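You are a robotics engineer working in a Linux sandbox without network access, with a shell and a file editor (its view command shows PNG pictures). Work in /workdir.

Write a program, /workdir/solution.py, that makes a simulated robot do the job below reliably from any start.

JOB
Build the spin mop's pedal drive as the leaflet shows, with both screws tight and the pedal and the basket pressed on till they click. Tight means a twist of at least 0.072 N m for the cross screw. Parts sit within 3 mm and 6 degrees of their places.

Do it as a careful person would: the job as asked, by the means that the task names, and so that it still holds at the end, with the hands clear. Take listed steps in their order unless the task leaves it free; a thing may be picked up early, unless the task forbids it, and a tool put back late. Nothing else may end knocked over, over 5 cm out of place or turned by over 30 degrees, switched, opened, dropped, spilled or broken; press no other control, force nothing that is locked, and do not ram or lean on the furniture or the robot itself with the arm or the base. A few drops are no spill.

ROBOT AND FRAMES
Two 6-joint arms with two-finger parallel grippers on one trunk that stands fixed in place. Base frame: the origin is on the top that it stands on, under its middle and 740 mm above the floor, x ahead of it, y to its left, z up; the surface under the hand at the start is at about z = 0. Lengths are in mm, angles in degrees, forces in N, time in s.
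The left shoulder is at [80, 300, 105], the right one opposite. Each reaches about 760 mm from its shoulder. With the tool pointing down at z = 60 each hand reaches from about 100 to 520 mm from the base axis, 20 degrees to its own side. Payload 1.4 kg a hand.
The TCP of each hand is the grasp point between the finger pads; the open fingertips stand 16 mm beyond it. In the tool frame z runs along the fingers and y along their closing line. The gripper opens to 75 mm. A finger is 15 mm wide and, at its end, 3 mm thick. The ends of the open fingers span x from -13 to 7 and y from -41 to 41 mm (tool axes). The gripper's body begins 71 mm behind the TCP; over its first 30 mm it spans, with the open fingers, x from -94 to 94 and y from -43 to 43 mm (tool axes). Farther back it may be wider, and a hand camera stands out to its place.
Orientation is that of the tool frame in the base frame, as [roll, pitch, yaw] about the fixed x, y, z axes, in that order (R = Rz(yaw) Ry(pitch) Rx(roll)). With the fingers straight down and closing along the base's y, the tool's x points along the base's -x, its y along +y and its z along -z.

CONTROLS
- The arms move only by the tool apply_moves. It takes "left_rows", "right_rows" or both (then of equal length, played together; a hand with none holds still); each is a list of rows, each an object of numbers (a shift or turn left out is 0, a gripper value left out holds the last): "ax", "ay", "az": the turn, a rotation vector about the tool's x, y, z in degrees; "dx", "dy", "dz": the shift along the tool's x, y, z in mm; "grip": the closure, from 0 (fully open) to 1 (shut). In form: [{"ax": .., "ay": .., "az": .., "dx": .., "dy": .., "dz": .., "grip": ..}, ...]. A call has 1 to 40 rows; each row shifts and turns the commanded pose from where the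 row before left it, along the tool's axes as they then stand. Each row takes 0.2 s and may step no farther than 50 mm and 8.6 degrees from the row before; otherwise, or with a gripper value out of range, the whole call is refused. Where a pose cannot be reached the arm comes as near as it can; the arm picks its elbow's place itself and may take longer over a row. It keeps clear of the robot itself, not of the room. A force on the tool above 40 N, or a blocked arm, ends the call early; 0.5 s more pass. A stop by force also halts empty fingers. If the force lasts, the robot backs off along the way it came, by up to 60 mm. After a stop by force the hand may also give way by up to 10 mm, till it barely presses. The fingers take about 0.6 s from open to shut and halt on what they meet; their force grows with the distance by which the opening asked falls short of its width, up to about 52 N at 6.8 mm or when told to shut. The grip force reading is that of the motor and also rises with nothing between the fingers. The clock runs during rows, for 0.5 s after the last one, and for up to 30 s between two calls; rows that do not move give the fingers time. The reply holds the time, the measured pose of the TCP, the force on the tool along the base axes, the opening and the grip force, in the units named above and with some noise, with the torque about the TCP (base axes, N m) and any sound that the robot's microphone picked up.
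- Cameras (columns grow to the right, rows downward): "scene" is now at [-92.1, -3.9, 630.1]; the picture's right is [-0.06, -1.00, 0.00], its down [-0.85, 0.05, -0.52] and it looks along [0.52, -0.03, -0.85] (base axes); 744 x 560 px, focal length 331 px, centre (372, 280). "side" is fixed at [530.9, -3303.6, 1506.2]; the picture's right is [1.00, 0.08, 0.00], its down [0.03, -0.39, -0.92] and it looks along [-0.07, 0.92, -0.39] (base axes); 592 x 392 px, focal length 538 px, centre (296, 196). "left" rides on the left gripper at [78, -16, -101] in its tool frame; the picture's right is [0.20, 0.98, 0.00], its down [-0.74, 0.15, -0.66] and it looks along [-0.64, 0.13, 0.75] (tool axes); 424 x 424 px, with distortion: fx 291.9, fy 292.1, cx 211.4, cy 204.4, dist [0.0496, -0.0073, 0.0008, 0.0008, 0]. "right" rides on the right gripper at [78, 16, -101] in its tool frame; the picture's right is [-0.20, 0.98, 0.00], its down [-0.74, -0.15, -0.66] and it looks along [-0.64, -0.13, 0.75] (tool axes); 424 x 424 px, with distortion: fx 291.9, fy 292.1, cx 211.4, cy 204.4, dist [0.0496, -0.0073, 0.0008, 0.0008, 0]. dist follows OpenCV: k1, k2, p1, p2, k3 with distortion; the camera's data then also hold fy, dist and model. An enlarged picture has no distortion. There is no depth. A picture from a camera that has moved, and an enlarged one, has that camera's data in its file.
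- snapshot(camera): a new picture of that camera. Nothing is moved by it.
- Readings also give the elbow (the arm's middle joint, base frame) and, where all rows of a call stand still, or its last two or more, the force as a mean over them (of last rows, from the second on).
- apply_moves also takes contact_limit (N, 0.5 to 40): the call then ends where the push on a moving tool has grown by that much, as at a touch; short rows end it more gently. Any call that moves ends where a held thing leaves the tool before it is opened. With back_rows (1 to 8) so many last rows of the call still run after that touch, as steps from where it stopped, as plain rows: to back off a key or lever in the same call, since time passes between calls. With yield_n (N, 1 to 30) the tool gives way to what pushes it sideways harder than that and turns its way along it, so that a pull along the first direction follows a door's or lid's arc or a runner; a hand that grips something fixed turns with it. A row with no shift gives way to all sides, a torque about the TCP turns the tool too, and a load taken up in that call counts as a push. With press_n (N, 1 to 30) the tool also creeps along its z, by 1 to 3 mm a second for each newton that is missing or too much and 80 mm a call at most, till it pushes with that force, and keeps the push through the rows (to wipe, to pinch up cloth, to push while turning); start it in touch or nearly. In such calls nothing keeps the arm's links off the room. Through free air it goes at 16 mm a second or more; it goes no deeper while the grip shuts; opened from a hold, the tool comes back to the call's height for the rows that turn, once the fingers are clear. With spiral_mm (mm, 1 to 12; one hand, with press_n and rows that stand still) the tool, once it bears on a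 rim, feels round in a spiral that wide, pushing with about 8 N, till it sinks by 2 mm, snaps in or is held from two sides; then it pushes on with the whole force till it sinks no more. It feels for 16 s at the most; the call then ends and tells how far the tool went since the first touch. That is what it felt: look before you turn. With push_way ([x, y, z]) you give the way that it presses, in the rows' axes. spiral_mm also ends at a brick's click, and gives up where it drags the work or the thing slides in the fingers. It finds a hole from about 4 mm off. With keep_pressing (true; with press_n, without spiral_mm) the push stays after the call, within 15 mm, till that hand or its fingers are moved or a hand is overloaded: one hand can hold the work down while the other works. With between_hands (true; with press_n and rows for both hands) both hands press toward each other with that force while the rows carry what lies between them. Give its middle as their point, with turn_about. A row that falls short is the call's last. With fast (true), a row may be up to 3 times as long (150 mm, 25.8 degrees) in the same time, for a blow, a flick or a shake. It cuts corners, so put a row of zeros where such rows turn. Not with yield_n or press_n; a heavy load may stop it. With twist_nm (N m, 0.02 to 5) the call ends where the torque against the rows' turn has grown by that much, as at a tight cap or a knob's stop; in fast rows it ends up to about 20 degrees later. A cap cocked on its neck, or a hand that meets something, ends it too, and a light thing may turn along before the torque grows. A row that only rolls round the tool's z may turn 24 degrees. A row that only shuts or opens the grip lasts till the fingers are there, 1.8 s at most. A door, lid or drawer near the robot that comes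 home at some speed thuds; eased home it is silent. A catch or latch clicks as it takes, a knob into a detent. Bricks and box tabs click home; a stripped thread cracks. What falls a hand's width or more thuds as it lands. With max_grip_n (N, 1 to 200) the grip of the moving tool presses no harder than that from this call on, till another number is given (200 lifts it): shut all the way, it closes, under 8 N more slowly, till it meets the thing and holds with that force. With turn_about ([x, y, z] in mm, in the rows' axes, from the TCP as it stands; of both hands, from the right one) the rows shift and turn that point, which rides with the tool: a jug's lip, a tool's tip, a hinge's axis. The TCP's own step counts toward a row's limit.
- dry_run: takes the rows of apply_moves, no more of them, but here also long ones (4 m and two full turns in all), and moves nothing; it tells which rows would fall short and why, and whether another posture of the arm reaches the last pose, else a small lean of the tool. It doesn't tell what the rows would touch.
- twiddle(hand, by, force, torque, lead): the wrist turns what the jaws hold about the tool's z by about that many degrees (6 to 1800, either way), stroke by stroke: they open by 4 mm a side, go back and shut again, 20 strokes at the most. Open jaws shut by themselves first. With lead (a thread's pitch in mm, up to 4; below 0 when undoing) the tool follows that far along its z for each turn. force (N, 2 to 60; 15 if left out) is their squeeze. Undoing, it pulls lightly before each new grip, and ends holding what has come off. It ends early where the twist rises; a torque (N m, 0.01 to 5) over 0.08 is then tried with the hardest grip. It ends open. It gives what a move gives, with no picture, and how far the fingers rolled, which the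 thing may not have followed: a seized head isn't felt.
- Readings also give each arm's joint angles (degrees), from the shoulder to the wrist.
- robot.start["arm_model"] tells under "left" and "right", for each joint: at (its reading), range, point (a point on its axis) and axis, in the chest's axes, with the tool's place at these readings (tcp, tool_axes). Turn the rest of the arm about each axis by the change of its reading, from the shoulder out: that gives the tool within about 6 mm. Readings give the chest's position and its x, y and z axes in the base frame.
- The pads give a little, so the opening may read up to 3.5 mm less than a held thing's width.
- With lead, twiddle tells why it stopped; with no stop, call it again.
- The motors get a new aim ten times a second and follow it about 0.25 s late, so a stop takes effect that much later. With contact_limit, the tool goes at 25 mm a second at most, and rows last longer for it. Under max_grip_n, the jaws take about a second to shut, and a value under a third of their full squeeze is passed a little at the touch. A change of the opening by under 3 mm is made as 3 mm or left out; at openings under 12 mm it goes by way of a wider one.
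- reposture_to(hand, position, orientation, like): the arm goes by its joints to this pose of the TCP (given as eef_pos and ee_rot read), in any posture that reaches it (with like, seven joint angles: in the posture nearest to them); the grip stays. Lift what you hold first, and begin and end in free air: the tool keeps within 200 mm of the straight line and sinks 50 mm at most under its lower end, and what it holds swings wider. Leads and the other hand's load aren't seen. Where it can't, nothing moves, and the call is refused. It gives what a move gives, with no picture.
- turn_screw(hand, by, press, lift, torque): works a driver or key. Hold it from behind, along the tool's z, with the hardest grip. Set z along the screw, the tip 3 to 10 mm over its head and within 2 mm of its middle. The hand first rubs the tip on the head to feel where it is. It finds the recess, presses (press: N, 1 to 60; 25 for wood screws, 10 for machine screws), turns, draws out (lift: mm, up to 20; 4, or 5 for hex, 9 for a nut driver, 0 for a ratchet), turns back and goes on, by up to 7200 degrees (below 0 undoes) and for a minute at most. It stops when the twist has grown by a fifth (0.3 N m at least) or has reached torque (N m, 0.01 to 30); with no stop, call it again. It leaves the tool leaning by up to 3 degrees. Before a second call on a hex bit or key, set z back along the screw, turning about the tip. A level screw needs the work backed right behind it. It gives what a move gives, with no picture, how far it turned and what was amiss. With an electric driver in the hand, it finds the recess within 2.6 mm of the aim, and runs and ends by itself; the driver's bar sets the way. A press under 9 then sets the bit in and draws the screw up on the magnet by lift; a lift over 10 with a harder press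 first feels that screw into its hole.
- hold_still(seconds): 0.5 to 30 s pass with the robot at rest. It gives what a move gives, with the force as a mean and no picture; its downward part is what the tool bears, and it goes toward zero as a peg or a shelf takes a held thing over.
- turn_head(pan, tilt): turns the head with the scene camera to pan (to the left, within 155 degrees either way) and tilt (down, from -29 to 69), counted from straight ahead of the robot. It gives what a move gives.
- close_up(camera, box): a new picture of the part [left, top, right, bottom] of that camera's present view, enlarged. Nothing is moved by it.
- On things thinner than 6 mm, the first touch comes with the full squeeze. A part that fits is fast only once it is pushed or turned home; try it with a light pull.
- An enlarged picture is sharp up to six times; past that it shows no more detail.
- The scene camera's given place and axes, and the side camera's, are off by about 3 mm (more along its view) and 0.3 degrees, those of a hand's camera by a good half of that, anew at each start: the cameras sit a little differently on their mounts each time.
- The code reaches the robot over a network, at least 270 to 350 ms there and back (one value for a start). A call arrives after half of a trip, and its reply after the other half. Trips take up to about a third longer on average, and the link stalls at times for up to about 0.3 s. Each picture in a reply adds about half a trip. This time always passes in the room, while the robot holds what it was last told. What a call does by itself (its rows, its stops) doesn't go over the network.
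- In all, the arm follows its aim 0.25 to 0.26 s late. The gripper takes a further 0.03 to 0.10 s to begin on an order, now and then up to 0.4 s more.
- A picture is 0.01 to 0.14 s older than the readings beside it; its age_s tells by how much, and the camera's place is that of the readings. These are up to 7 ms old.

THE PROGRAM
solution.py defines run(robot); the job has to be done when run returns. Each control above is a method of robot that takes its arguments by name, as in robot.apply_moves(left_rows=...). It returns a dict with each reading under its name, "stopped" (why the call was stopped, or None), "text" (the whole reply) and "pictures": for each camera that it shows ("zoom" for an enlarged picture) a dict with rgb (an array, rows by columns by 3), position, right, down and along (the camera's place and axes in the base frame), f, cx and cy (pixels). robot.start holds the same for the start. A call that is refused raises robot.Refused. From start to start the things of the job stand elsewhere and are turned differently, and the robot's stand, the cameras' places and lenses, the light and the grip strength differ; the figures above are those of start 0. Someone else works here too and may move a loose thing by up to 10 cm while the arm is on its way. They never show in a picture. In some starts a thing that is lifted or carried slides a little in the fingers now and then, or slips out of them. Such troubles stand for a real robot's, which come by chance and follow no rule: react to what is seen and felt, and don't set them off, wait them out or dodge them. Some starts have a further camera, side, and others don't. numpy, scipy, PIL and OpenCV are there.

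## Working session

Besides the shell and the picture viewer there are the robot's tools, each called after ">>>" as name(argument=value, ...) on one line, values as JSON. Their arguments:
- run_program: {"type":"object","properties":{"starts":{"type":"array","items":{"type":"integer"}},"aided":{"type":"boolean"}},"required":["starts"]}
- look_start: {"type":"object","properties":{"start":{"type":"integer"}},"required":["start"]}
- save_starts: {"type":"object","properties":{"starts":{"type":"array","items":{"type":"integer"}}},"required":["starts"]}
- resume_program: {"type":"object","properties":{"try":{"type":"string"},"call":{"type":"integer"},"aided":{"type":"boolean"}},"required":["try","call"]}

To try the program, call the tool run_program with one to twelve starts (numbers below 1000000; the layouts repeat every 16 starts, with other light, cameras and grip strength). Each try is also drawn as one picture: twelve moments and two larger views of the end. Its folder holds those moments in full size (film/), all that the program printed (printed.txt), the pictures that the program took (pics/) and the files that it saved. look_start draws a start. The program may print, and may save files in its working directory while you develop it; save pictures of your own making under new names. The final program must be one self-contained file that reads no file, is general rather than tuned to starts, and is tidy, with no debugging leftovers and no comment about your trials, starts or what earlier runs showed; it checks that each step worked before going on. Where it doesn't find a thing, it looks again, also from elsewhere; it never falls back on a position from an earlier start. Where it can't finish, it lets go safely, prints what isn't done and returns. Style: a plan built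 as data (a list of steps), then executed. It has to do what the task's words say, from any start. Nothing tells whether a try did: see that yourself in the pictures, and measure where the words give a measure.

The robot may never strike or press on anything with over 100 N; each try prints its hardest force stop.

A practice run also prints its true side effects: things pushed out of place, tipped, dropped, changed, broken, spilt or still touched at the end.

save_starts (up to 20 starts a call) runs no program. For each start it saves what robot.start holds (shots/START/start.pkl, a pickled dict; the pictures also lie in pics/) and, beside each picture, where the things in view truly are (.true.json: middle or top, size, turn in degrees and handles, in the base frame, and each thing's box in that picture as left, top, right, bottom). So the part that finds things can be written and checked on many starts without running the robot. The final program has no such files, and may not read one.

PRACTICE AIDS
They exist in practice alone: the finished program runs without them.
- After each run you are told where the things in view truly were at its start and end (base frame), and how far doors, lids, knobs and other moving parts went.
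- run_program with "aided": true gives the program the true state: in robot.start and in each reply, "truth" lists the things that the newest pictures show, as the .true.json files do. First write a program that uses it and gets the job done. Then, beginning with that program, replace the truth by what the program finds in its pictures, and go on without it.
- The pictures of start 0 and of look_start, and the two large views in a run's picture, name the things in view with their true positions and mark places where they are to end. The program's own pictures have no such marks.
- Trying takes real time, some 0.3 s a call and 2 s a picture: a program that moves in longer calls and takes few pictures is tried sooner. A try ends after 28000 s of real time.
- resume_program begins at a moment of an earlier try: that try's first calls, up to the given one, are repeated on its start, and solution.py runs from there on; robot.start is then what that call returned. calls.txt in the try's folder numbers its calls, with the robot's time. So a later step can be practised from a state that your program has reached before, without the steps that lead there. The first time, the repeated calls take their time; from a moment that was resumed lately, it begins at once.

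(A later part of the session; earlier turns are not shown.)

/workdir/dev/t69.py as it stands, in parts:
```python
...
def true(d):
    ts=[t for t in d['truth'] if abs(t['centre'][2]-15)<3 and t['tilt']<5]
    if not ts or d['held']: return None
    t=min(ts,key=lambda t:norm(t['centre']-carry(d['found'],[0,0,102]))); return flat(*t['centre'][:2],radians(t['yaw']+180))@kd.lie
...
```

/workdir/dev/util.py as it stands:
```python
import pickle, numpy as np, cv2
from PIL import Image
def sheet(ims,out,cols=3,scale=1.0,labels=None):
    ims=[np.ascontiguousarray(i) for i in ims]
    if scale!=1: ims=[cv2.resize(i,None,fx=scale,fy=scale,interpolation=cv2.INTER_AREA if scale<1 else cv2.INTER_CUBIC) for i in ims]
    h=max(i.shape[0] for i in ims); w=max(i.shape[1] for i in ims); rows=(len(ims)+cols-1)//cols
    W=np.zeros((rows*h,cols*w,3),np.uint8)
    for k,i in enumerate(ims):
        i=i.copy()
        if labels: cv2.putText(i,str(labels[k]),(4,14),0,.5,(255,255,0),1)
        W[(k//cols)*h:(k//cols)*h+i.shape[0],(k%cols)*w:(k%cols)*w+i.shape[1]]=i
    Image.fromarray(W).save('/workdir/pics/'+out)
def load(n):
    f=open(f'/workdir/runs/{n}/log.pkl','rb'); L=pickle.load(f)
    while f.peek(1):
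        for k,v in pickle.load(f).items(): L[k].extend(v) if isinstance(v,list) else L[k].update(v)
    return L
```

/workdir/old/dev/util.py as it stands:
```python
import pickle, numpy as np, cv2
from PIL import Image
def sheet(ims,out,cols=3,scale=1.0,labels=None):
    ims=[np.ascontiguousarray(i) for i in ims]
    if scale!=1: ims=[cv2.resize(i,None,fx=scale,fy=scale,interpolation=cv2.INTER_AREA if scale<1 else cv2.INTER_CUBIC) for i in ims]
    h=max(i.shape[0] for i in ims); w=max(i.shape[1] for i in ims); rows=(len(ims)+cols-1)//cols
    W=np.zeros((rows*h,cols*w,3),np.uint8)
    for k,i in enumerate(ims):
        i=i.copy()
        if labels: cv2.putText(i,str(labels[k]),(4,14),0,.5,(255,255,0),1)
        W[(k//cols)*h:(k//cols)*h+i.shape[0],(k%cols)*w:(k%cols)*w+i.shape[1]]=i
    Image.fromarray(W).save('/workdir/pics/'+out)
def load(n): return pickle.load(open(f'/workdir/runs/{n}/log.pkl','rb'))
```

```bash
cd /workdir; cat runs/052_start106/printed.txt | tail -12; timeout 20 python dev/w.py 052_start106 -c 896 960 | cut -c1-110; cat dev/ww.py; sed -n 1,40p dev/w.py
```

```text
Done: lay the spring behind the bar.
Done: put the yellow gear on the middle pin.
Done: put the red spindle on the end pin.
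Done: put the white gear on the first pin.
Done: put the cover on.
Done: stand screw 1 in its hole.
Done: stand screw 2 in its hole.
Done: run screw 1 down.
Done: run screw 2 down.
Trying to tighten screw 1: the screwdriver has slipped from the fingers.
Giving up: the screwdriver is nowhere to be seen.
Not done: tighten screw 1; tighten screw 2; put the screwdriver back; press the pedal on till it clicks; press the basket on till it clicks.
350 350

896 1480s P[242, -82, 148] f299 a a a a a a a a a 
906 1496s P[246, -79, 157] f299 
907 1497s P[246, -79, 157] f299 h r a d a 
913 1508s P[-82, -10, 637] f671 
914 1508s P[-82, -10, 637] f671 
915 1509s P[-82, -10, 637] f671 
916 1509s P[-82, -10, 637] f671 
917 1510s P[-82, -10, 637] f1980 
918 1511s P[-82, -10, 637] f2012 
919 1512s P[-82, -10, 637] f2012 
920 1512s P[-82, -10, 637] f2010 
921 1514s P[-82, -10, 637] f1225 r d a d a 
927 1526s P[-82, -10, 637] f671 
928 1526s P[-82, -10, 637] f671 
929 1527s P[-82, -10, 637] f671 
930 1528s P[-82, -10, 637] f671 
931 1528s P[-82, -10, 637] f1979 
932 1529s P[-82, -10, 637] f2012 
933 1530s P[-82, -10, 637] f2010 d a d a 
938 1541s P[-82, -10, 637] f671 
939 1542s P[-82, -10, 637] f671 
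940 1542s P[-82, -10, 637] f671 
941 1543s P[-82, -10, 637] f671 
942 1544s P[-82, -10, 637] f1980 
943 1544s P[-82, -10, 637] f2012 
944 1545s P[-82, -10, 637] f2012 
945 1546s P[-82, -10, 637] f2012 
946 1547s P[-82, -10, 637] f2010 
947 1548s P[-82, -10, 637] f1225 
948 1552s P[-82, -10, 637] f1315 d a r d a 
954 1563s P[102, 371, 254] f299 
955 1564s P[102, 371, 254] f299 d a r d a
"""ww.py 052 101:500-510 108:570 ..."""
from w import *
ims=[];labs=[]
for a in sys.argv[2:]:
    s,r=a.split(':'); run=f'{sys.argv[1]}_start{s}'; cs,fs=pics(run)
    for n,f in zip(cs,fs):
        if int(r.split('-')[0])<=n<=int(r.split('-')[-1]): ims.append(np.array(Image.open(f).convert('RGB'))); labs.append(f'{s}:{n}')
s=424 if len(ims)<=6 else 300
ims=[cv2.resize(im,(int(im.shape[1]*s/im.shape[0]),s),interpolation=cv2.INTER_AREA) for im in ims]
sheet([im[:,(im.shape[1]-s)//2:][:,:s].copy() for im in ims],'a.png',3 if s==424 else 4,1,labs)
"""w.py run a-b | n1 n2.. : raw pictures of a clean run by call number; w.py run -c a b : compact call list"""
import sys,glob,json,cv2,numpy as np,os
from PIL import Image
sys.path.insert(0,'/workdir/dev')
from util import sheet
def calls(run): return [(int(l.split()[0]),float(l.split()[1]),' '.join(l.split()[3:])) for l in open(f'/workdir/runs/{run}/calls.txt') if l[0].isdigit()]
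def pics(run):
    cs=[n for n,t,c in calls(run) if c.startswith('close_up')]
    fs=sorted(glob.glob(f'/workdir/runs/{run}/pics/*zoom.png'),key=lambda f:int(os.path.basename(f).split('_')[0]))
    return cs,fs
if __name__=='__main__':
    run=sys.argv[1]; cs,fs=pics(run); print(len(cs),len(fs))
    m=dict(zip(cs,fs))
    if sys.argv[2]=='-c':
        out=[]
        for n,t,c in calls(run):
            if int(sys.argv[3])<=n<=int(sys.argv[4]):
                if n in m: j=json.load(open(m[n][:-3]+'json')); out.append('\n%d %.0fs P%s f%.0f'%(n,t,np.round(j['position']).astype(int).tolist(),j['f']))
                else: out.append(c[0] if c.split()[0]==c else c)
        print(' '.join(out))
    else:
        ns=[]
        for a in sys.argv[2:]:
            ns+=[n for n in cs if int(a.split('-')[0])<=n<=int(a.split('-')[-1])]
        ims=[np.array(Image.open(m[n]).convert('RGB')) for n in ns]
        s=424 if len(ims)<=6 else 300
        ims=[cv2.resize(im,(int(im.shape[1]*s/im.shape[0]),s),interpolation=cv2.INTER_AREA) for im in ims]
        ims=[im[:,(im.shape[1]-s)//2:][:,:s].copy() for im in ims]
        sheet(ims,'a.png',3 if s==424 else 4,1,[str(n) for n in ns])
```

```bash
cd /workdir; sed -n 95,253p src/n_screw.py
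```

```text
        hold = cheapest(self.best_hold(arm, screw, twirling(swing, (0, 6, -6)), 1000 / swing + np.array([0, 4, 4]), goals, step.lift)
                        for arm in self.arms.values() for swing in (108, 102, 96, 84, 66, 45))
        if hold.arm is None:
            raise Trouble(f"no hand can turn {screw.name}")
        arm, swing = hold.arm, hold.grasp.swings[0]
        back = (hold.goal @ spin(radians(swing) * cos(np.linspace(pi, 0, 16)[1:])) @ hold.tool)[:, :3, :3]
        self.travel(arm, arm.joints_for(self.at_head(step, back[-1], step.lift * UP)), 20, self.at_head(step, back[::-2], -3 * UP))
        self.see(arm, cover, 8)
        arm.grasp, misses, bias, level = hold.grasp, 0, np.zeros(3), self.feel_cover(arm, step, back[-1])
        while misses < 4:
            self.clear_cover(arm, step, level)
            arm.set_fingers(0, arm.grasp.force)
            misses = 0 if arm.grips else misses + 1
            say('pinch', level, self.off_head(arm, step, level), arm.width, arm.force)
            if arm.grips:
                self.twirl(arm, step, swing, berth)
            if screw.fast or screw.wound > self.LONGEST_RUN:
                self.withdraw(arm, screw, self.GAP)
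                return self.see(arm, cover, 8)
            say('  twirled', arm.force, self.off_head(arm, step, level))
            heights, gap = level + np.minimum(8 + 4 * np.arange(len(back)), 15), self.gap_under(screw)
            landing = self.at_head(step, back[-1], (level + 0.5 * gap - 0.8) * UP - bias)
            arm.swoop(arm.joints_for(self.at_head(step, back, np.outer(heights, UP))), landing, 20)
            screw.wound -= self.follow_turn(arm.hand, screw)
            miss = self.off_head(arm, step, level)
            say('stroke', degrees(screw.wound), 'gap', gap, 'miss', miss, 'bias', bias, arm.force, tru(self, arm.hand, screw))
            bias += 0.5 * np.clip(miss - (0.4 + 0.35 * gap) * UP, [-4, -4, -1], [4, 4, 1.5])
            if misses or norm(miss[:2]) > 2.8 or miss[2] > 1.2 + 0.7 * gap:
                arm.rise(11)
                arm.refresh()
                level = self.feel_cover(arm, step, back[-1])
        raise Trouble(f"the fingers miss the head of {screw.name}")

    def is_down(self, step):
        """Whether the screw has taken the assembly along, or else its head is seen close over the cover."""
        screw, cover = self.things[step.part], self.things[step.host]
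        for view in self.looks_at(screw, (35, 62)) if screw.wound > self.LONGEST_RUN and not screw.fast else ():
            if self.sight_rider(view, screw, cover.pose @ shift(*step.seat[:2], SCREW_HOME + np.array([0, 2, 4])), 3, doubt([0.3, 0.3, 2], 1)):
                say('gap', screw.place[:3, 3] - [*step.seat[:2], SCREW_HOME])
                screw.fast, screw.wound = screw.place[2, 3] < SCREW_HOME + 1.2, self.WHOLE_RUN
                break
        return screw.fast

    # ------------------------------------------------------------ with the screwdriver

    def find_tip(self, view, driver, height=None):
        """Where the view shows the screwdriver's tip, given its height; None if it is not made out."""
        start = driver.pose if height is None else raised(driver.pose, height - driver.pose[2, 3])
        bit = bit_shape()
        found = fit(view, bit, sweep(view, bit, start, 14)[1], doubt([3, 3, 0.1], [3, 3, 0.1]), 1.5)
        dark = sample(view.tinted(bit.colour), view.project(carry(found.pose, np.outer(range(4, 13), UP)))[None]).mean()
        say('  bit', round(found.merit, 2), found.pose[:3, 3] - driver.pose[:3, 3], dark)
        return found.pose[:3, 3] if found.merit > 0.4 and dark > 0.6 else None

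    def watch(self, arm, step, height=None):
        """Finds the screw's head and the screwdriver's tip in one picture of the other hand's camera."""
        driver, screw, camera = arm.load, self.things[step.mate], self.other(arm).hand
        arm.check_grip()
        self.follow_turn(camera, screw)
        view = self.picture(camera, driver.pose[:3, 3] + 8 * UP, 55)
        self.sight_rider(view, screw, [screw.root.pose @ shift(*step.seat[:2], SCREW_HOME)], 3, doubt([1.5, 1.5, 0.1], 0.2))
        tip, grip = self.find_tip(view, driver, height), carry(driver.pose, arm.grasp.centre)
        if tip is not None:
            swing = Rotation.from_rotvec(np.cross(unit(driver.pose[:3, 3] - grip), unit(tip - grip))).as_matrix()
            driver.place = inv(arm.pose) @ pose(swing @ driver.pose[:3, :3], tip)

    def upright(self, arm, step, turned, height, aside=(0, 0)):
        """The tool's poses that have the screwdriver so turned, with its tip so high over the screw's head."""
        return pose(turned, carry(self.things[step.mate].pose, [*aside, SCREW_LENGTH + height])) @ inv(arm.load.place)

    def feel_length(self, arm, step, turned):
        """Finds how far the screwdriver reaches, by touching the cover beside the screw."""
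        aside, low = (14, -10 * np.sign(step.seat[1])), SCREW_SHANK - SCREW_LENGTH
        arm.hover(self.upright(arm, step, turned, low, aside), 10)
        self.watch(arm, step)
        if arm.sink(self.upright(arm, step, turned, low - 12, aside), arm.load.place[:3, 3], 1.1) < 1:
            raise Trouble("the screwdriver does not meet the cover")
        arm.relax()
        self.watch(arm, step, carry(self.things[step.mate].pose, [*aside, SCREW_SHANK])[2])
        arm.rise(12)

    def engage(self, arm, step, turned):
        """Sets the bit into the screw's recess."""
        driver, screw, nudge = arm.load, self.things[step.mate], np.zeros(2)
        for _ in range(8):
            arm.hover(self.upright(arm, step, turned, 0, nudge), 7)
            self.watch(arm, step)
            tip = driver.place[:3, 3]
            arm.settle(self.upright(arm, step, turned, 0, nudge), tip, within=0.9)
            arm.sink(self.upright(arm, step, turned, 2, nudge), tip)
            if norm(carry(inv(screw.pose), driver.pose[:3, 3])[:2] - nudge) > 1.5:
                arm.settle(self.upright(arm, step, turned, 0, nudge), tip, within=0.9)
            arm.sink(self.upright(arm, step, turned, -self.RECESS - 2, nudge), tip, 0.9)
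            arm.push(arm.q, tip, 4)
            view = self.picture(self.other(arm).hand, driver.pose[:3, 3] + 8 * UP, 55)
            seen = self.find_tip(view, driver, screw.pose[2, 3] + SCREW_LENGTH - self.RECESS)
            miss = carry(inv(screw.pose), driver.pose[:3, 3] if seen is None else seen)[:2]
            say('engage', miss, 'felt', carry(inv(screw.pose), driver.pose[:3, 3]) - [0, 0, SCREW_LENGTH])
            if norm(miss) < 3:
                return
            nudge = 0.7 * nudge - 0.3 * np.clip(miss, -2.5, 2.5)
            arm.relax()
            arm.rise(9)
        raise Trouble(f"the bit does not find the recess of {screw.name}")

    def drive(self, arm, step, turns):
        """Turns the engaged bit through one sweep, pressing on it. Tells whether the screw is tight."""
        driver, screw = arm.load, self.things[step.mate]
        at, tip, force, spun = driver.pose[:3, 3], driver.place[:3, 3], 11, 0.0
        for posture in arm.joints_for(pose(turns, at) @ inv(driver.place)):
            arm.push(posture, tip, force)
            spun += self.follow_turn(self.other(arm).hand, screw)
            say('drive', force, degrees(spun), arm.twist(at), driver.pose[:3, 3] - at, arm.force, tru(self, self.other(arm).hand, screw))
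            if spun > radians(4):
                if arm.twist(at) > self.TIGHT or force > 12:
                    return True
                force, spun = 16, radians(1)
        return False

    def tighten(self, step):
        """Tightens a screw with the screwdriver in one hand, while the other hand watches."""
        driver, screw, cover = self.things[step.part], self.things[step.mate], self.things[step.host]
        self.make_room(step, screw)
        grasp = driver.kind.grasps[0]
        hold = self.fetch(driver, cover.kind.resting(cover.pose) @ self.seats(step), step.lift, grasp)
        arm, watcher = hold.arm, self.other(hold.arm)
        turns = (hold.goal @ spin(radians(np.linspace(grasp.swings[0], grasp.swings[-1], 14))))[:, :3, :3]
        self.travel(arm, arm.joints_for(self.upright(arm, step, turns[0], step.lift)))
        arm.station = np.concatenate([arm.joints_for(self.upright(arm, step, turns[[0, 3, 6, 8, 11, 13]], h)) for h in (0, step.lift)])
        self.travel(watcher, self.vantage(watcher, (screw.middle + cover.middle) / 2 + 12 * UP, (200, 450), slants=(35, 60)), 0)
        watcher.station = watcher.q[None]
        self.see(watcher, cover, 8)
        self.watch(arm, step)
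        _dump(self, step.mate + ' up')
        self.feel_length(arm, step, turns[0])
        for _ in range(10):
            self.engage(arm, step, turns[0])
            tight = self.drive(arm, step, turns)
            arm.relax()
            arm.rise(step.lift if tight else 12)
            if tight:
                arm.station = watcher.station = None
                return
            arm.follow(arm.joints_for(self.upright(arm, step, turns[::-1], 11)))
        raise Trouble(f"{screw.name} does not get tight")

    def put_back(self, step):
        """Lays a tool where it was taken from."""
        tool = self.things[step.part]
        spots = shift(*np.r_[[[0, 0]], ring(0, 0, 15, 8)].T) @ tool.home
        room = self.room_at(tool, spots)
        hold = self.fetch(tool, spots[room >= min(room.max(), 20)], 40, tool.kind.grasps[-1])
        self.lay_down(hold.arm, hold.goal)

    def is_back(self, step):
        tool = self.things[step.part]
        if tool.home is None or tool.parent:
            return not tool.parent
        return norm(tool.middle - carry(tool.home, tool.kind.shape.centre)) < 35 and tool.pose[:3, 2] @ tool.home[:3, 2] > cos(radians(20))
```

```bash
cd /workdir; timeout 30 python dev/ww.py 052 106:896-921 >/dev/null; cat src/e_see.py
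```

```text
# ---------------------------------------------------------------- pictures

def tint(colour, rgb):
    """How much white-balanced pixels (the table is 1, 1, 1) look like the colour, from 0 to 1."""
    r, g, b = rgb[..., 0], rgb[..., 1], rgb[..., 2]
    level = (r + g + b) / 3 + 0.05
    pale = np.clip((0.5 - (rgb.max(-1) - rgb.min(-1)) / level) / 0.2, 0, 1)
    if colour == "teal":
        value = (np.minimum(g, b + 0.1 * level) - r - 1.5 * np.maximum(0, b - g - 0.12 * level)) / level / 0.55
    elif colour == "yellow":
        value = (np.minimum(r, g / 0.8) - b) / level / 0.9 * np.clip((g / (r + 0.01) - 0.66) / 0.08, 0, 1)
    elif colour == "wood":
        value = (r - b) / level / 0.55 * np.clip((g / (r + 0.01) - 0.48) / 0.08, 0, 1)
    elif colour == "red":
        value = (r - 1.35 * np.maximum(g, b)) / level / 0.7
    elif colour == "blue":
        value = (b - np.maximum(r, 1.15 * g)) / level / 0.45
    elif colour == "black":
        value = (0.85 - level) / 0.4 * pale
    elif colour == "dark":
        value = (0.62 - level) / 0.25
    elif colour == "handle":
        value = tint("red", rgb) + tint("black", rgb)
    else:
        value = (level - 0.85) / 0.6 * pale
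    return np.clip(value, 0, 1)


def sample(image, pixels):
    """Bilinear values of the image at a grid of pixels."""
    grid = pixels.astype(np.float32)
    return cv2.remap(image, grid[..., 0], grid[..., 1], cv2.INTER_LINEAR, borderMode=cv2.BORDER_REPLICATE)


def blurred(image, sigma):
    return cv2.GaussianBlur(image, (0, 0), sigma)


def slopes(image):
    return [cv2.Sobel(image, cv2.CV_32F, 1 - k, k, scale=1 / 8) for k in (0, 1)]


def level_and_chroma(rgb):
    r, g, b = cv2.split(rgb)
    return (r + g + b) / 3, cv2.max(cv2.max(r, g), b) - cv2.min(cv2.min(r, g), b)


class View:
    """An undistorted picture with its lens; 'pose' is the best guess of where the camera stood."""

    def __init__(self, picture, where, white=None, covers=(), camera=None):
        self.raw, self.camera = picture["rgb"], camera
        self.f, self.centre = float(picture["f"]), np.array([picture["cx"], picture["cy"]]) - 0.5
        self.size = np.array(self.raw.shape[1::-1])
        self.pose, self.covers = where, covers
        self.white = self.table_colour() if white is None else white
        self.rgb = self.raw.astype(np.float32) / self.white.astype(np.float32)
        self.tints, self.levels = {}, {}

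    def table_colour(self):
        """The commonest grey that is not dark."""
        pixels = cv2.blur(self.raw, (5, 5))[::4, ::4].reshape(-1, 3).astype(float)
        grey = pixels[(np.ptp(pixels, axis=1) < 0.22 * pixels.mean(1)) & (pixels.mean(1) > 75)]
        return np.median(grey, axis=0) if len(grey) > 50 else np.full(3, 135.0)

    @cached_property
    def grain(self):
        """The slope that mere noise gives."""
        return float(np.median(norm(np.dstack(slopes(blurred(self.rgb[-560:, -744:], 0.9)))[::3, ::3], axis=2)))

    @cached_property
    def free(self):
        """The pixels that none of the covering outlines (the robot's own body) takes."""
        mask = np.ones(self.raw.shape[:2], np.uint8)
        for points in self.covers:
            ahead = points[points[:, 2] > 10]
            if len(ahead) > 2:
                cv2.fillConvexPoly(mask, cv2.convexHull(self.pixel(ahead).clip(-2e4, 2e4).round().astype(np.int32)), 0)
        return mask

    @cached_property
    def speckle(self):
        """Small grey marks on grey ground, as bare metal makes them."""
        level, chroma = level_and_chroma(blurred(self.rgb, 0.7))
        grey = chroma < 0.3 * level + 0.03
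        ground, chroma = level_and_chroma(cv2.medianBlur(self.raw, 31) / self.white.astype(np.float32))
        return np.clip(np.abs(level / (ground + 0.02) - 1) / 0.25 - 0.15, 0, 1) * (grey & (chroma < 0.25 * ground))

    @cached_property
    def strange(self):
        """The pixels that show neither the bare table nor a shadow on it."""
        level, chroma = level_and_chroma(blurred(self.rgb, 1.2))
        return cv2.morphologyEx(((chroma > 0.22 * level) | (level < 0.42)).astype(np.uint8), cv2.MORPH_OPEN, np.ones((3, 3)))

    def tinted(self, colour):
        if colour not in self.tints:
            self.tints = {colour: np.vstack([tint(colour, rows) for rows in np.array_split(blurred(self.rgb, 0.7), 8)])}
        return self.tints[colour]

    def features(self, colour, scale):
        """At a reduced scale: the edges' direction (as a doubled angle) and the slope of the tint."""
        if (colour, scale) not in self.levels:
            small = cv2.resize(self.rgb, None, fx=scale, fy=scale, interpolation=cv2.INTER_AREA)
            gx, gy = slopes(blurred(small, 0.6))
            strength = (gx * gx + gy * gy).sum(2)
            layers = [layer.sum(2) / (strength + 0.04 ** 2) for layer in (gx * gx - gy * gy, 2 * gx * gy)]
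            layers += [-3 * g for g in slopes(tint(colour, small))] if colour else [0 * strength] * 2
            free = cv2.resize(self.free, small.shape[1::-1], interpolation=cv2.INTER_NEAREST)
            self.levels[colour, scale] = blurred(np.dstack(layers) * free[..., None], 0.7)
        return self.levels[colour, scale]

    def pixel(self, local):
        return self.centre + self.f * local[..., :2] / np.maximum(local[..., 2:], 1.0)

    def project(self, points):
        return self.pixel(carry(inv(self.pose), points))

    def ball(self, centre, radius):
        """The middle and the radius, in pixels, of a ball."""
        local = carry(inv(self.pose), centre)
        return self.pixel(local), radius * self.f * norm(local) / max(local[2], 30) ** 2

    def around(self, centre, radius):
        """The part of the view that shows a ball."""
        middle, reach = self.ball(centre, radius)
        (left, top), (right, bottom) = (middle + [[-reach - 16], [reach + 16]]).clip(0, self.size).astype(int)
        cx, cy = self.centre + 0.5 - [left, top]
        return View({"rgb": self.raw[top:bottom, left:right], "f": self.f, "cx": cx, "cy": cy}, self.pose, self.white, self.covers, self.camera)

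    def rays(self, pixels):
        offsets = (np.asarray(pixels, float) - self.centre) / self.f
        return np.concatenate([offsets, np.ones_like(offsets[..., :1])], -1) @ self.pose[:3, :3].T

    def on_level(self, pixels, z):
        ways = self.rays(pixels)
        return self.pose[:3, 3] + ways * ((z - self.pose[2, 3]) / np.minimum(ways[..., 2:], -1e-3))

    def is_near(self, points):
        """Whether the camera can judge what is at these points; those of the hands are short-sighted."""
        return norm(points - self.pose[:3, 3], axis=-1) < (440 if self.camera in SIDES else np.inf)

    def shows(self, pixels, margin=3):
        column, row = np.moveaxis(pixels.round().clip(0, self.size - 1).astype(int), -1, 0)
        return ((pixels > margin) & (pixels < self.size - 1 - margin)).all(-1) & (self.free[row, column] > 0)


class Edges:
    """The edge points of a shape at the pose T that a view shows, given other things that may hide them."""

    def __init__(self, view, shape, T, others=(), most=500):
        self.view, self.shape = view, shape
        points, tangents, n1, n2, kind = shape.marks
        eye = carry(inv(T), view.pose[:3, 3])
        ways = unit(eye - points)
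        f1, f2 = (n1 * ways).sum(1), (n2 * ways).sum(1)
        contour = np.where(kind == WIRE, True, (f1 * f2 < 0) & (kind != OPENING))
        use = contour | np.where(kind == OPENING, f2 > 0.2, (f1 > 0) & (f2 > 0) & (kind == SHARP))
        use &= np.abs((tangents * ways).sum(1)) < 0.97
        pick = np.flatnonzero(use)
        pick = pick[np.linspace(0, len(pick) - 1, min(len(pick), 3 * most)).astype(int)]
        points, tangents, n1, n2, kind, ways, contour = (x[pick] for x in (points, tangents, n1, n2, kind, ways, contour))
        outward = unit(np.cross(tangents, ways))
        outward *= np.sign(np.where(kind == WIRE, n1[:, 2], (outward * (n1 + n2)).sum(1)) + 1e-9)[:, None]
        points = points + outward * np.abs(n1[:, 2:]) * (kind == WIRE)[:, None]
        lifted = points + 0.12 * outward * contour[:, None] + 0.3 * ways
        shown = ~shape.hides(lifted, ways)
        whole = shown.sum()
        shown &= view.shows(view.project(carry(T, points)))
        for other, place in others:
            into = inv(place) @ T
            shown[shown] = ~other.hides(carry(into, lifted[shown]), ways[shown] @ into[:3, :3].T)
        self.share = shown.sum() / max(whole, 1)
        keep = np.flatnonzero(shown)
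        keep = keep[np.linspace(0, len(keep) - 1, min(len(keep), most)).astype(int)]
        self.index = pick[keep]
        self.points, self.tangents, self.outward = points[keep], tangents[keep], outward[keep]
        gap = 0.2 + 2.5 * norm(eye - shape.centre) / view.f
        self.outline = contour[keep] & ~shape.hides(self.points + gap * self.outward + 60 * ways[keep], -ways[keep])

    def drawn(self, local):
        """Pixels and outward normals of the points, with the shape at this pose in the camera's frame."""
        at = self.view.pixel(carry(local, self.points))
        along = self.view.pixel(carry(local, self.points + 0.1 * self.tangents)) - at
        normal = unit(along[:, ::-1] * [1, -1])
        out = self.view.pixel(carry(local, self.points + 0.1 * self.outward)) - at
        return at, normal * np.sign((normal * out).sum(1) + 1e-12)[:, None]

    def search(self, local, reach):
        """Looks along each point's normal for the picture's edge: its pixel, the normal and a weight."""
        at, normal = self.drawn(local)
        steps = np.arange(-np.ceil(reach) - 4, np.ceil(reach) + 4.1, 0.5)
        line = at[:, None] + normal[:, None] * steps[:, None]
        side = (normal[:, ::-1] * [1, -1])[:, None]
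        colours = sum(sample(self.view.rgb, line + k * side) for k in (-1, 0, 1)) / 3
        slope = norm(gaussian_filter1d(colours, 1.6, axis=1, order=1), axis=2) * 2
        score = slope / (slope + 0.12)
        if self.shape.colour:
            own = sample(self.view.tinted(self.shape.colour), line)
            inner, outer = np.roll(own, 5, 1), np.roll(own, -5, 1)
            change = np.clip(inner - outer, 0, 1)
            score *= np.where(self.outline[:, None], 0.15 + 0.85 * change, 0.1 + 0.4 * np.maximum(inner, outer))
        peak = (slope >= np.roll(slope, 1, 1)) & (slope > np.roll(slope, -1, 1)) & (np.abs(steps) <= reach)
        best = np.argmax(score * peak * np.exp(-0.5 * (steps / (0.7 * reach)) ** 2), axis=1).clip(1, len(steps) - 2)
        rows = np.arange(len(at))
        left, mid, right = slope[rows, best - 1], slope[rows, best], slope[rows, best + 1]
        offset = steps[best] + 0.25 * np.clip((right - left) / np.maximum(2 * mid - left - right, 1e-6), -2, 2)
        found = at + normal * offset[:, None]
        clear = peak[rows, best] & (mid > max(0.012, 2.2 * min(self.view.grain, 0.015))) & self.view.shows(found, 2)
        return found, normal, score[rows, best] * clear

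    def terms(self, local, found, normal, weight, spread):
        """Normal equations for a twist of the shape in its own frame, and the points' misses in pixels."""
        p = carry(local, self.points)
        miss = ((found - self.view.pixel(p)) * normal).sum(1)
        pull = np.c_[normal, -(normal * p[:, :2]).sum(1) / p[:, 2]] * (self.view.f / p[:, 2:]) @ local[:3, :3]
        J = np.c_[pull, np.cross(self.points, pull)]
        w = weight * np.clip(1 - (miss / spread) ** 2, 0, 1) ** 2
        return (J.T * w) @ J, J.T @ (w * miss), miss


@dataclass
class Fit:
    """A shape fitted to a picture: its pose, the share of its outline and of all its edges that the picture
    bears out, the share of them that is in sight, and the information on the pose."""
    view: View
    pose: np.ndarray
    outline: float = 0.0
    edges: float = 0.0
    share: float = 0.0
    information: np.ndarray = field(default_factory=lambda: np.zeros((6, 6)))

    def __post_init__(self):
        self.local = inv(self.view.pose) @ self.pose
        self.merit = (self.outline + self.edges) / 2

    def unrolled(self, up):
        """The fit of a coil, told for a frame that has its z towards 'up'. A roll looks much like a shift along the coil,
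        which is therefore in doubt by another mm."""
        roll = spin(np.arctan2(*up @ self.pose[:3, [0, 2]]), 1)
        H = adjoint(roll).T @ self.information @ adjoint(roll)
        return replace(self, pose=self.pose @ roll, information=H - np.outer(H[1], H[1]) / (H[1, 1] + 1))

    def covariance(self, shape):
        """The doubt of the pose, with that which flaws of the shape add, most of all to its distance."""
        depth = (inv(self.local)[:3, 3] - shape.centre) * shape.flaw / shape.radius
        flaws = np.diag(np.r_[[0.1] * 3, [shape.flaw / shape.radius] * 3] ** 2) + np.pad(np.outer(depth, depth), (0, 3))
        return np.linalg.inv(self.information + np.diag(doubt(100, 60) ** -2)) + flaws


def stiffness_of(shape, T, spread, axes):
    """The information on a twist of the shape at T, given the doubt of its middle along and about the axes."""
    into = adjoint(pose(axes.T @ T[:3, :3]) @ pose(at=-shape.centre))
    return into.T @ np.diag(1 / spread ** 2) @ into


def fit(view, shape, start, spread, reach, others=(), axes=np.eye(3)):
    """Refines a pose on the edges. 'spread' is the start's doubt along and about the axes;
    'reach' is how far, in mm, the edges are sought at first."""
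    stiffness, T = stiffness_of(shape, start, spread, axes), start
    for stage, share in enumerate((1, 0.7, 0.45, 0.25, 0.12, 0, 0)):
        if stage in (0, 2, 5):
            edges = Edges(view, shape, T, others)
            if len(edges.points) < 12:
                return Fit(view, start)
        local = inv(view.pose) @ T
        pixels = max(2.5, min(45, share * reach * view.f / max(carry(local, shape.centre)[2], 50)))
        found, normal, weight = edges.search(local, pixels)
        trust = min(1, 150 / len(weight)) / (0.15 * pixels) ** 2
        for narrow in (1.6, 1.0, 0.7):
            H, push, miss = edges.terms(inv(view.pose) @ T, found, normal, weight * trust, narrow * pixels)
            T = T @ from_twist(np.linalg.solve(H + stiffness, push - stiffness @ to_twist(inv(start) @ T)))
    borne = (np.abs(miss) < 1.3) & (weight > 0.03)
    outline = (borne & (weight > 0.05))[edges.outline].mean() if edges.outline.sum() > 12 else borne.mean()
    return Fit(view, T, outline, borne.mean(), edges.share, H)


def sweep(view, shape, T, reach, others=(), level=True):
    """Slides the shape's edges over the picture by up to 'reach' mm. Gives the best score and the pose there,
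    at the same height or, if not 'level', at the same distance."""
    edges = Edges(view, shape, T, others, 250)
    if len(edges.points) < 12:
        return 0.0, T
    local = inv(view.pose) @ T
    middle = carry(local, shape.centre)
    scale = 2 ** (np.round(2 * np.log2(min(1, max(middle[2], 50) / (view.f * shape.grain * 0.8)))) / 2)
    at, normal = edges.drawn(local)
    at = ((at + 0.5) * scale - 0.5).round().astype(int)
    low, span = at.min(0), int(reach * view.f / max(middle[2], 50) * scale) + 1
    template = np.zeros((*(at.max(0) - low + 1)[::-1], 4), np.float32)
    nx, ny = normal.T
    np.add.at(template, tuple((at - low).T[::-1]), np.c_[nx * nx - ny * ny, 2 * nx * ny, normal * edges.outline[:, None]])
    window = cv2.warpAffine(view.features(shape.colour, scale), np.float32([[1, 0, span - low[0]], [0, 1, span - low[1]]]),
                            (template.shape[1] + 2 * span, template.shape[0] + 2 * span), flags=cv2.INTER_NEAREST)
    _, score, _, best = cv2.minMaxLoc(cv2.matchTemplate(window, template, cv2.TM_CCORR) / len(at))
    pixel, centre = view.pixel(middle) + (np.array(best) - span) / scale, carry(T, shape.centre)
    there = view.on_level(pixel, centre[2]) if level else view.pose[:3, 3] + view.rays(pixel) * middle[2]
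    return score, pose(at=there - centre) @ T


def locate(view, shape, starts, reach, spread, others=(), axes=np.eye(3), level=True):
    """The best fit of a shape from several start poses, each of which may be off by 'reach' mm."""
    swept = sorted((sweep(view, shape, T, reach, others, level) for T in starts), key=lambda s: -s[0])
    if reach > 15:
        near = carry(swept[0][1], shape.centre)
        swept = [sweep(view, shape, pose(at=near - carry(T, shape.centre)) @ T, 0.3 * shape.radius + 3, others, level) for T in starts]
        swept.sort(key=lambda s: -s[0])
    fits = [fit(view, shape, T, spread, 1.5 * shape.grain + 0.03 * shape.radius, others, axes) for T in [starts[0]] + [T for _, T in swept[:3]]]
    return max(fits, key=lambda f: f.merit * min(1, 0.5 + f.share / 0.3) + 0.02 * (f is fits[0]))
```

View /workdir/pics/a.png

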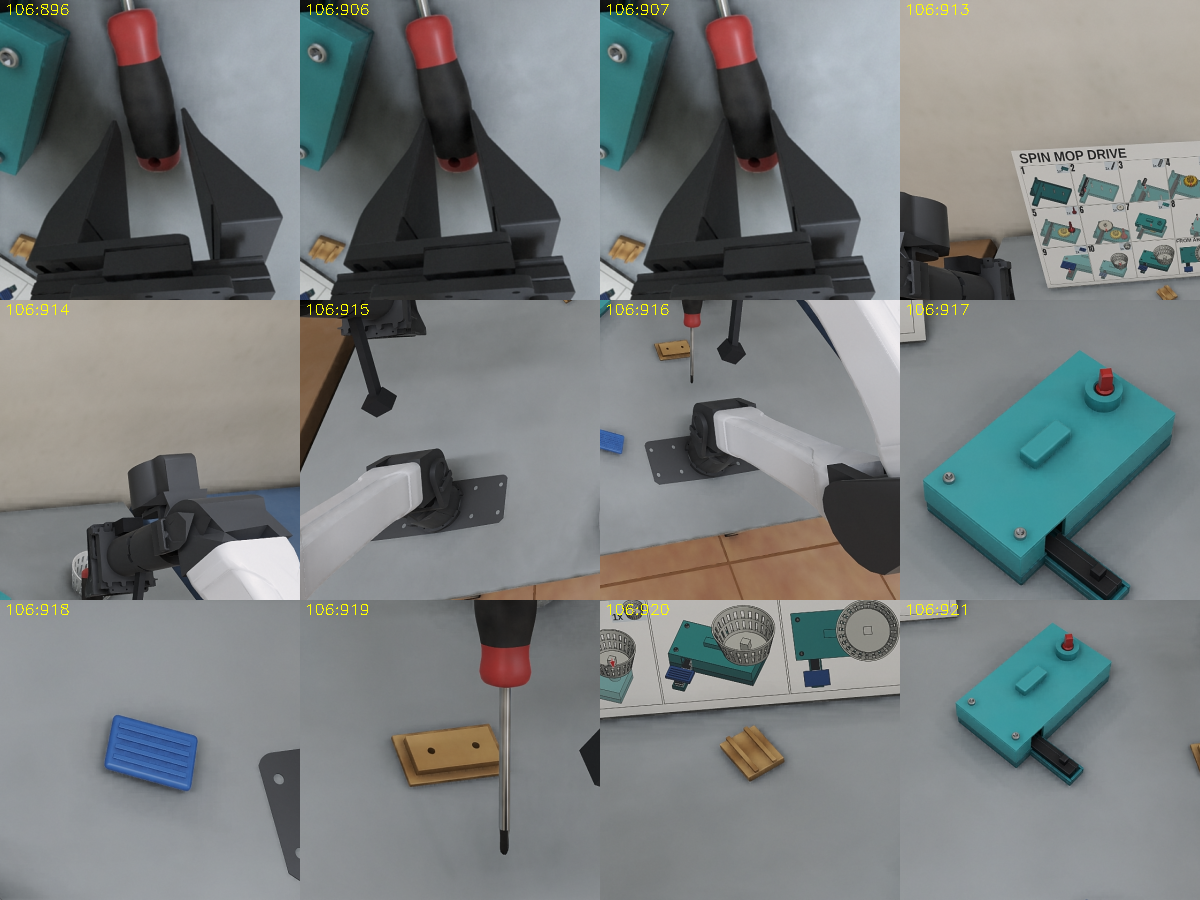

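```bash
cd /workdir; grep -n "def grips" -A8 src/h_arm.py; grep -n "def check_grip" -A8 src/h_arm.py; grep -n "def set_fingers" -A22 src/h_arm.py; grep -n "slipped" src/*.py; ls runs/052_start106 runs/052_start106/film; ls shots | wc -l; python - <<'E'
import json,glob,collections
for d in sorted(glob.glob('shots/*'),key=lambda s:int(s.split('/')[-1]) if s.split('/')[-1].isdigit() else -1):
    for f in glob.glob(d+'/pics/*.true.json'):
        j=json.load(open(f)); j=j if isinstance(j,list) else j.get('things',j)
        t=[t for t in j if 'driver' in json.dumps(t)]
        if t: print(d,{k:v for k,v in t[0].items() if k not in('box','name')}); break
E
```

```text
242:    def grips(self):
243-        """Whether the shut fingers stand as far apart as they should on the thing."""
244-        return -self.grasp.give < self.width - self.grasp.width < 1.5
245-
246-    def check_grip(self):
247-        if not self.grips:
248-            raise Trouble(f"the {self.load.name} has slipped from the fingers")
249-
250-    def set_fingers(self, width, squeeze=None):
246:    def check_grip(self):
247-        if not self.grips:
248-            raise Trouble(f"the {self.load.name} has slipped from the fingers")
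249-
250-    def set_fingers(self, width, squeeze=None):
251-        options = {} if squeeze in (None, self.squeeze) else {"max_grip_n": squeeze}
252-        self.squeeze = squeeze or self.squeeze
253-        if self.aim is None:
254-            self.anchor()
250:    def set_fingers(self, width, squeeze=None):
251-        options = {} if squeeze in (None, self.squeeze) else {"max_grip_n": squeeze}
252-        self.squeeze = squeeze or self.squeeze
253-        if self.aim is None:
254-            self.anchor()
255-        self.send(self.aim[None], width, **options)
256-
257-
src/h_arm.py:248:            raise Trouble(f"the {self.load.name} has slipped from the fingers")
runs/052_start106:
calls.txt
film
film.png
pics
printed.txt
solution.py

runs/052_start106/film:
00_0s.png
01_43s.png
02_107s.png
03_172s.png
04_272s.png
05_425s.png
06_646s.png
07_800s.png
08_990s.png
09_1219s.png
10_1583s.png
11_1872s.png
16
shots/0 {'centre': [200.0, -60.0, 15.0], 'size': [204.0, 34.0, 31.0], 'yaw': -121.0, 'tilt': 0, 'foot_top_z': [0.0, 31.0], 'handles': [[229.0, -12.0, 15.0]]}
shots/1 {'centre': [193.0, 216.0, 15.0], 'size': [204.0, 34.0, 31.0], 'yaw': -97.0, 'tilt': 0, 'foot_top_z': [0.0, 31.0], 'handles': [[200.0, 272.0, 15.0]]}
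shots/2 {'centre': [226.0, -82.0, 15.0], 'size': [204.0, 34.0, 31.0], 'yaw': -97.0, 'tilt': 0, 'foot_top_z': [0.0, 31.0], 'handles': [[232.0, -26.0, 15.0]]}
shots/3 {'centre': [235.0, -185.0, 15.0], 'size': [204.0, 34.0, 31.0], 'yaw': -91.0, 'tilt': 0, 'foot_top_z': [0.0, 31.0], 'handles': [[236.0, -129.0, 15.0]]}
shots/4 {'centre': [487.0, 118.0, 15.0], 'size': [204.0, 34.0, 31.0], 'yaw': -165.0, 'tilt': 0, 'foot_top_z': [0.0, 31.0], 'handles': [[542.0, 133.0, 15.0]]}
shots/5 {'centre': [227.0, -86.0, 15.0], 'size': [204.0, 34.0, 31.0], 'yaw': -92.0, 'tilt': 0, 'foot_top_z': [0.0, 31.0], 'handles': [[229.0, -29.0, 15.0]]}
shots/6 {'centre': [176.0, -185.0, 15.0], 'size': [204.0, 34.0, 31.0], 'yaw': -74.0, 'tilt': 0, 'foot_top_z': [0.0, 31.0], 'handles': [[161.0, -131.0, 15.0]]}
shots/7 {'centre': [238.0, -59.0, 15.0], 'size': [204.0, 34.0, 31.0], 'yaw': -90.0, 'tilt': 0, 'foot_top_z': [0.0, 31.0], 'handles': [[238.0, -2.0, 15.0]]}
shots/8 {'centre': [217.0, -33.0, 15.0], 'size': [204.0, 34.0, 31.0], 'yaw': -81.0, 'tilt': 0, 'foot_top_z': [0.0, 31.0], 'handles': [[208.0, 23.0, 15.0]]}
shots/9 {'centre': [224.0, -23.0, 15.0], 'size': [204.0, 34.0, 31.0], 'yaw': -92.0, 'tilt': 0, 'foot_top_z': [0.0, 31.0], 'handles': [[226.0, 33.0, 15.0]]}
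shots/10 {'centre': [246.0, -75.0, 15.0], 'size': [204.0, 34.0, 31.0], 'yaw': -100.0, 'tilt': 0, 'foot_top_z': [0.0, 31.0], 'handles': [[256.0, -19.0, 15.0]]}
shots/11 {'centre': [194.0, -128.0, 15.0], 'size': [204.0, 34.0, 31.0], 'yaw': -81.0, 'tilt': 0, 'foot_top_z': [0.0, 31.0], 'handles': [[185.0, -73.0, 15.0]]}
shots/12 {'centre': [173.0, 28.0, 15.0], 'size': [204.0, 34.0, 31.0], 'yaw': -99.0, 'tilt': 0, 'foot_top_z': [0.0, 31.0], 'handles': [[182.0, 83.0, 15.0]]}
shots/13 {'centre': [226.0, -85.0, 15.0], 'size': [204.0, 34.0, 31.0], 'yaw': -97.0, 'tilt': 0, 'foot_top_z': [0.0, 31.0], 'handles': [[232.0, -29.0, 15.0]]}
shots/14 {'centre': [177.0, 150.0, 15.0], 'size': [204.0, 34.0, 31.0], 'yaw': -80.0, 'tilt': 0, 'foot_top_z': [0.0, 31.0], 'handles': [[167.0, 206.0, 15.0]]}
shots/15 {'centre': [120.0, 0.0, 15.0], 'size': [204.0, 34.0, 31.0], 'yaw': -87.0, 'tilt': 0, 'foot_top_z': [0.0, 31.0], 'handles': [[117.0, 56.0, 15.0]]}
```

```bash
cd /workdir; timeout 20 python dev/w.py 052_start106 -c 960 1148 | cut -c1-70 | awk 'NF>4 || NR%4==0' | tail -42; timeout 30 python dev/ww.py 052 106:928 106:930 106:939 106:941 106:1120-1148 >/dev/null
```

```text
1053 1718s P[41, 140, 264] f452 d a r d a 
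1059 1729s P[69, -250, 243] f299 
1060 1729s P[69, -250, 243] f582 
1061 1730s P[69, -250, 243] f1173 
1062 1731s P[69, -250, 243] f540 
1063 1734s P[69, -250, 243] f382 d a 
1066 1741s P[-82, -10, 637] f671 
1067 1741s P[-82, -10, 637] f671 
1068 1742s P[-82, -10, 637] f671 
1069 1743s P[-82, -10, 637] f671 
1070 1743s P[-82, -10, 637] f1980 
1071 1744s P[-82, -10, 637] f2012 
1072 1745s P[-82, -10, 637] f2010 
1073 1746s P[-82, -10, 637] f2010 
1074 1747s P[-82, -10, 637] f1225 d a d a 
1079 1758s P[-82, -10, 637] f671 
1080 1759s P[-82, -10, 637] f671 
1081 1759s P[-82, -10, 637] f671 
1082 1760s P[-82, -10, 637] f671 
1083 1760s P[-82, -10, 637] f1980 
1084 1761s P[-82, -10, 637] f2012 
1085 1762s P[-82, -10, 637] f2010 d a d a 
1090 1774s P[-82, -10, 637] f671 
1091 1775s P[-82, -10, 637] f671 
1092 1775s P[-82, -10, 637] f671 
1093 1776s P[-82, -10, 637] f671 
1094 1776s P[-82, -10, 637] f1980 
1095 1777s P[-82, -10, 637] f2012 
1096 1778s P[-82, -10, 637] f2012 
1097 1779s P[-82, -10, 637] f2012 
1098 1780s P[-82, -10, 637] f2010 
1099 1782s P[-82, -10, 637] f1225 
1100 1785s P[-82, -10, 637] f1366 d a r d a 
1106 1797s P[178, 392, 250] f299 d a r d a 
1112 1808s P[64, -350, 249] f299 
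1113 1811s P[64, -350, 249] f525 r d a 
1117 1818s P[244, -458, 121] f299 r d a 
1121 1823s P[212, -513, 104] f299 a 
1123 1827s P[255, -538, 59] f299 a a a a a a a a 
1132 1842s P[256, -540, 69] f299 d a 
1135 1848s P[219, -130, 88] f299 a a a a a a a a a a 
1146 1866s P[220, -158, 93] f299 d a
```

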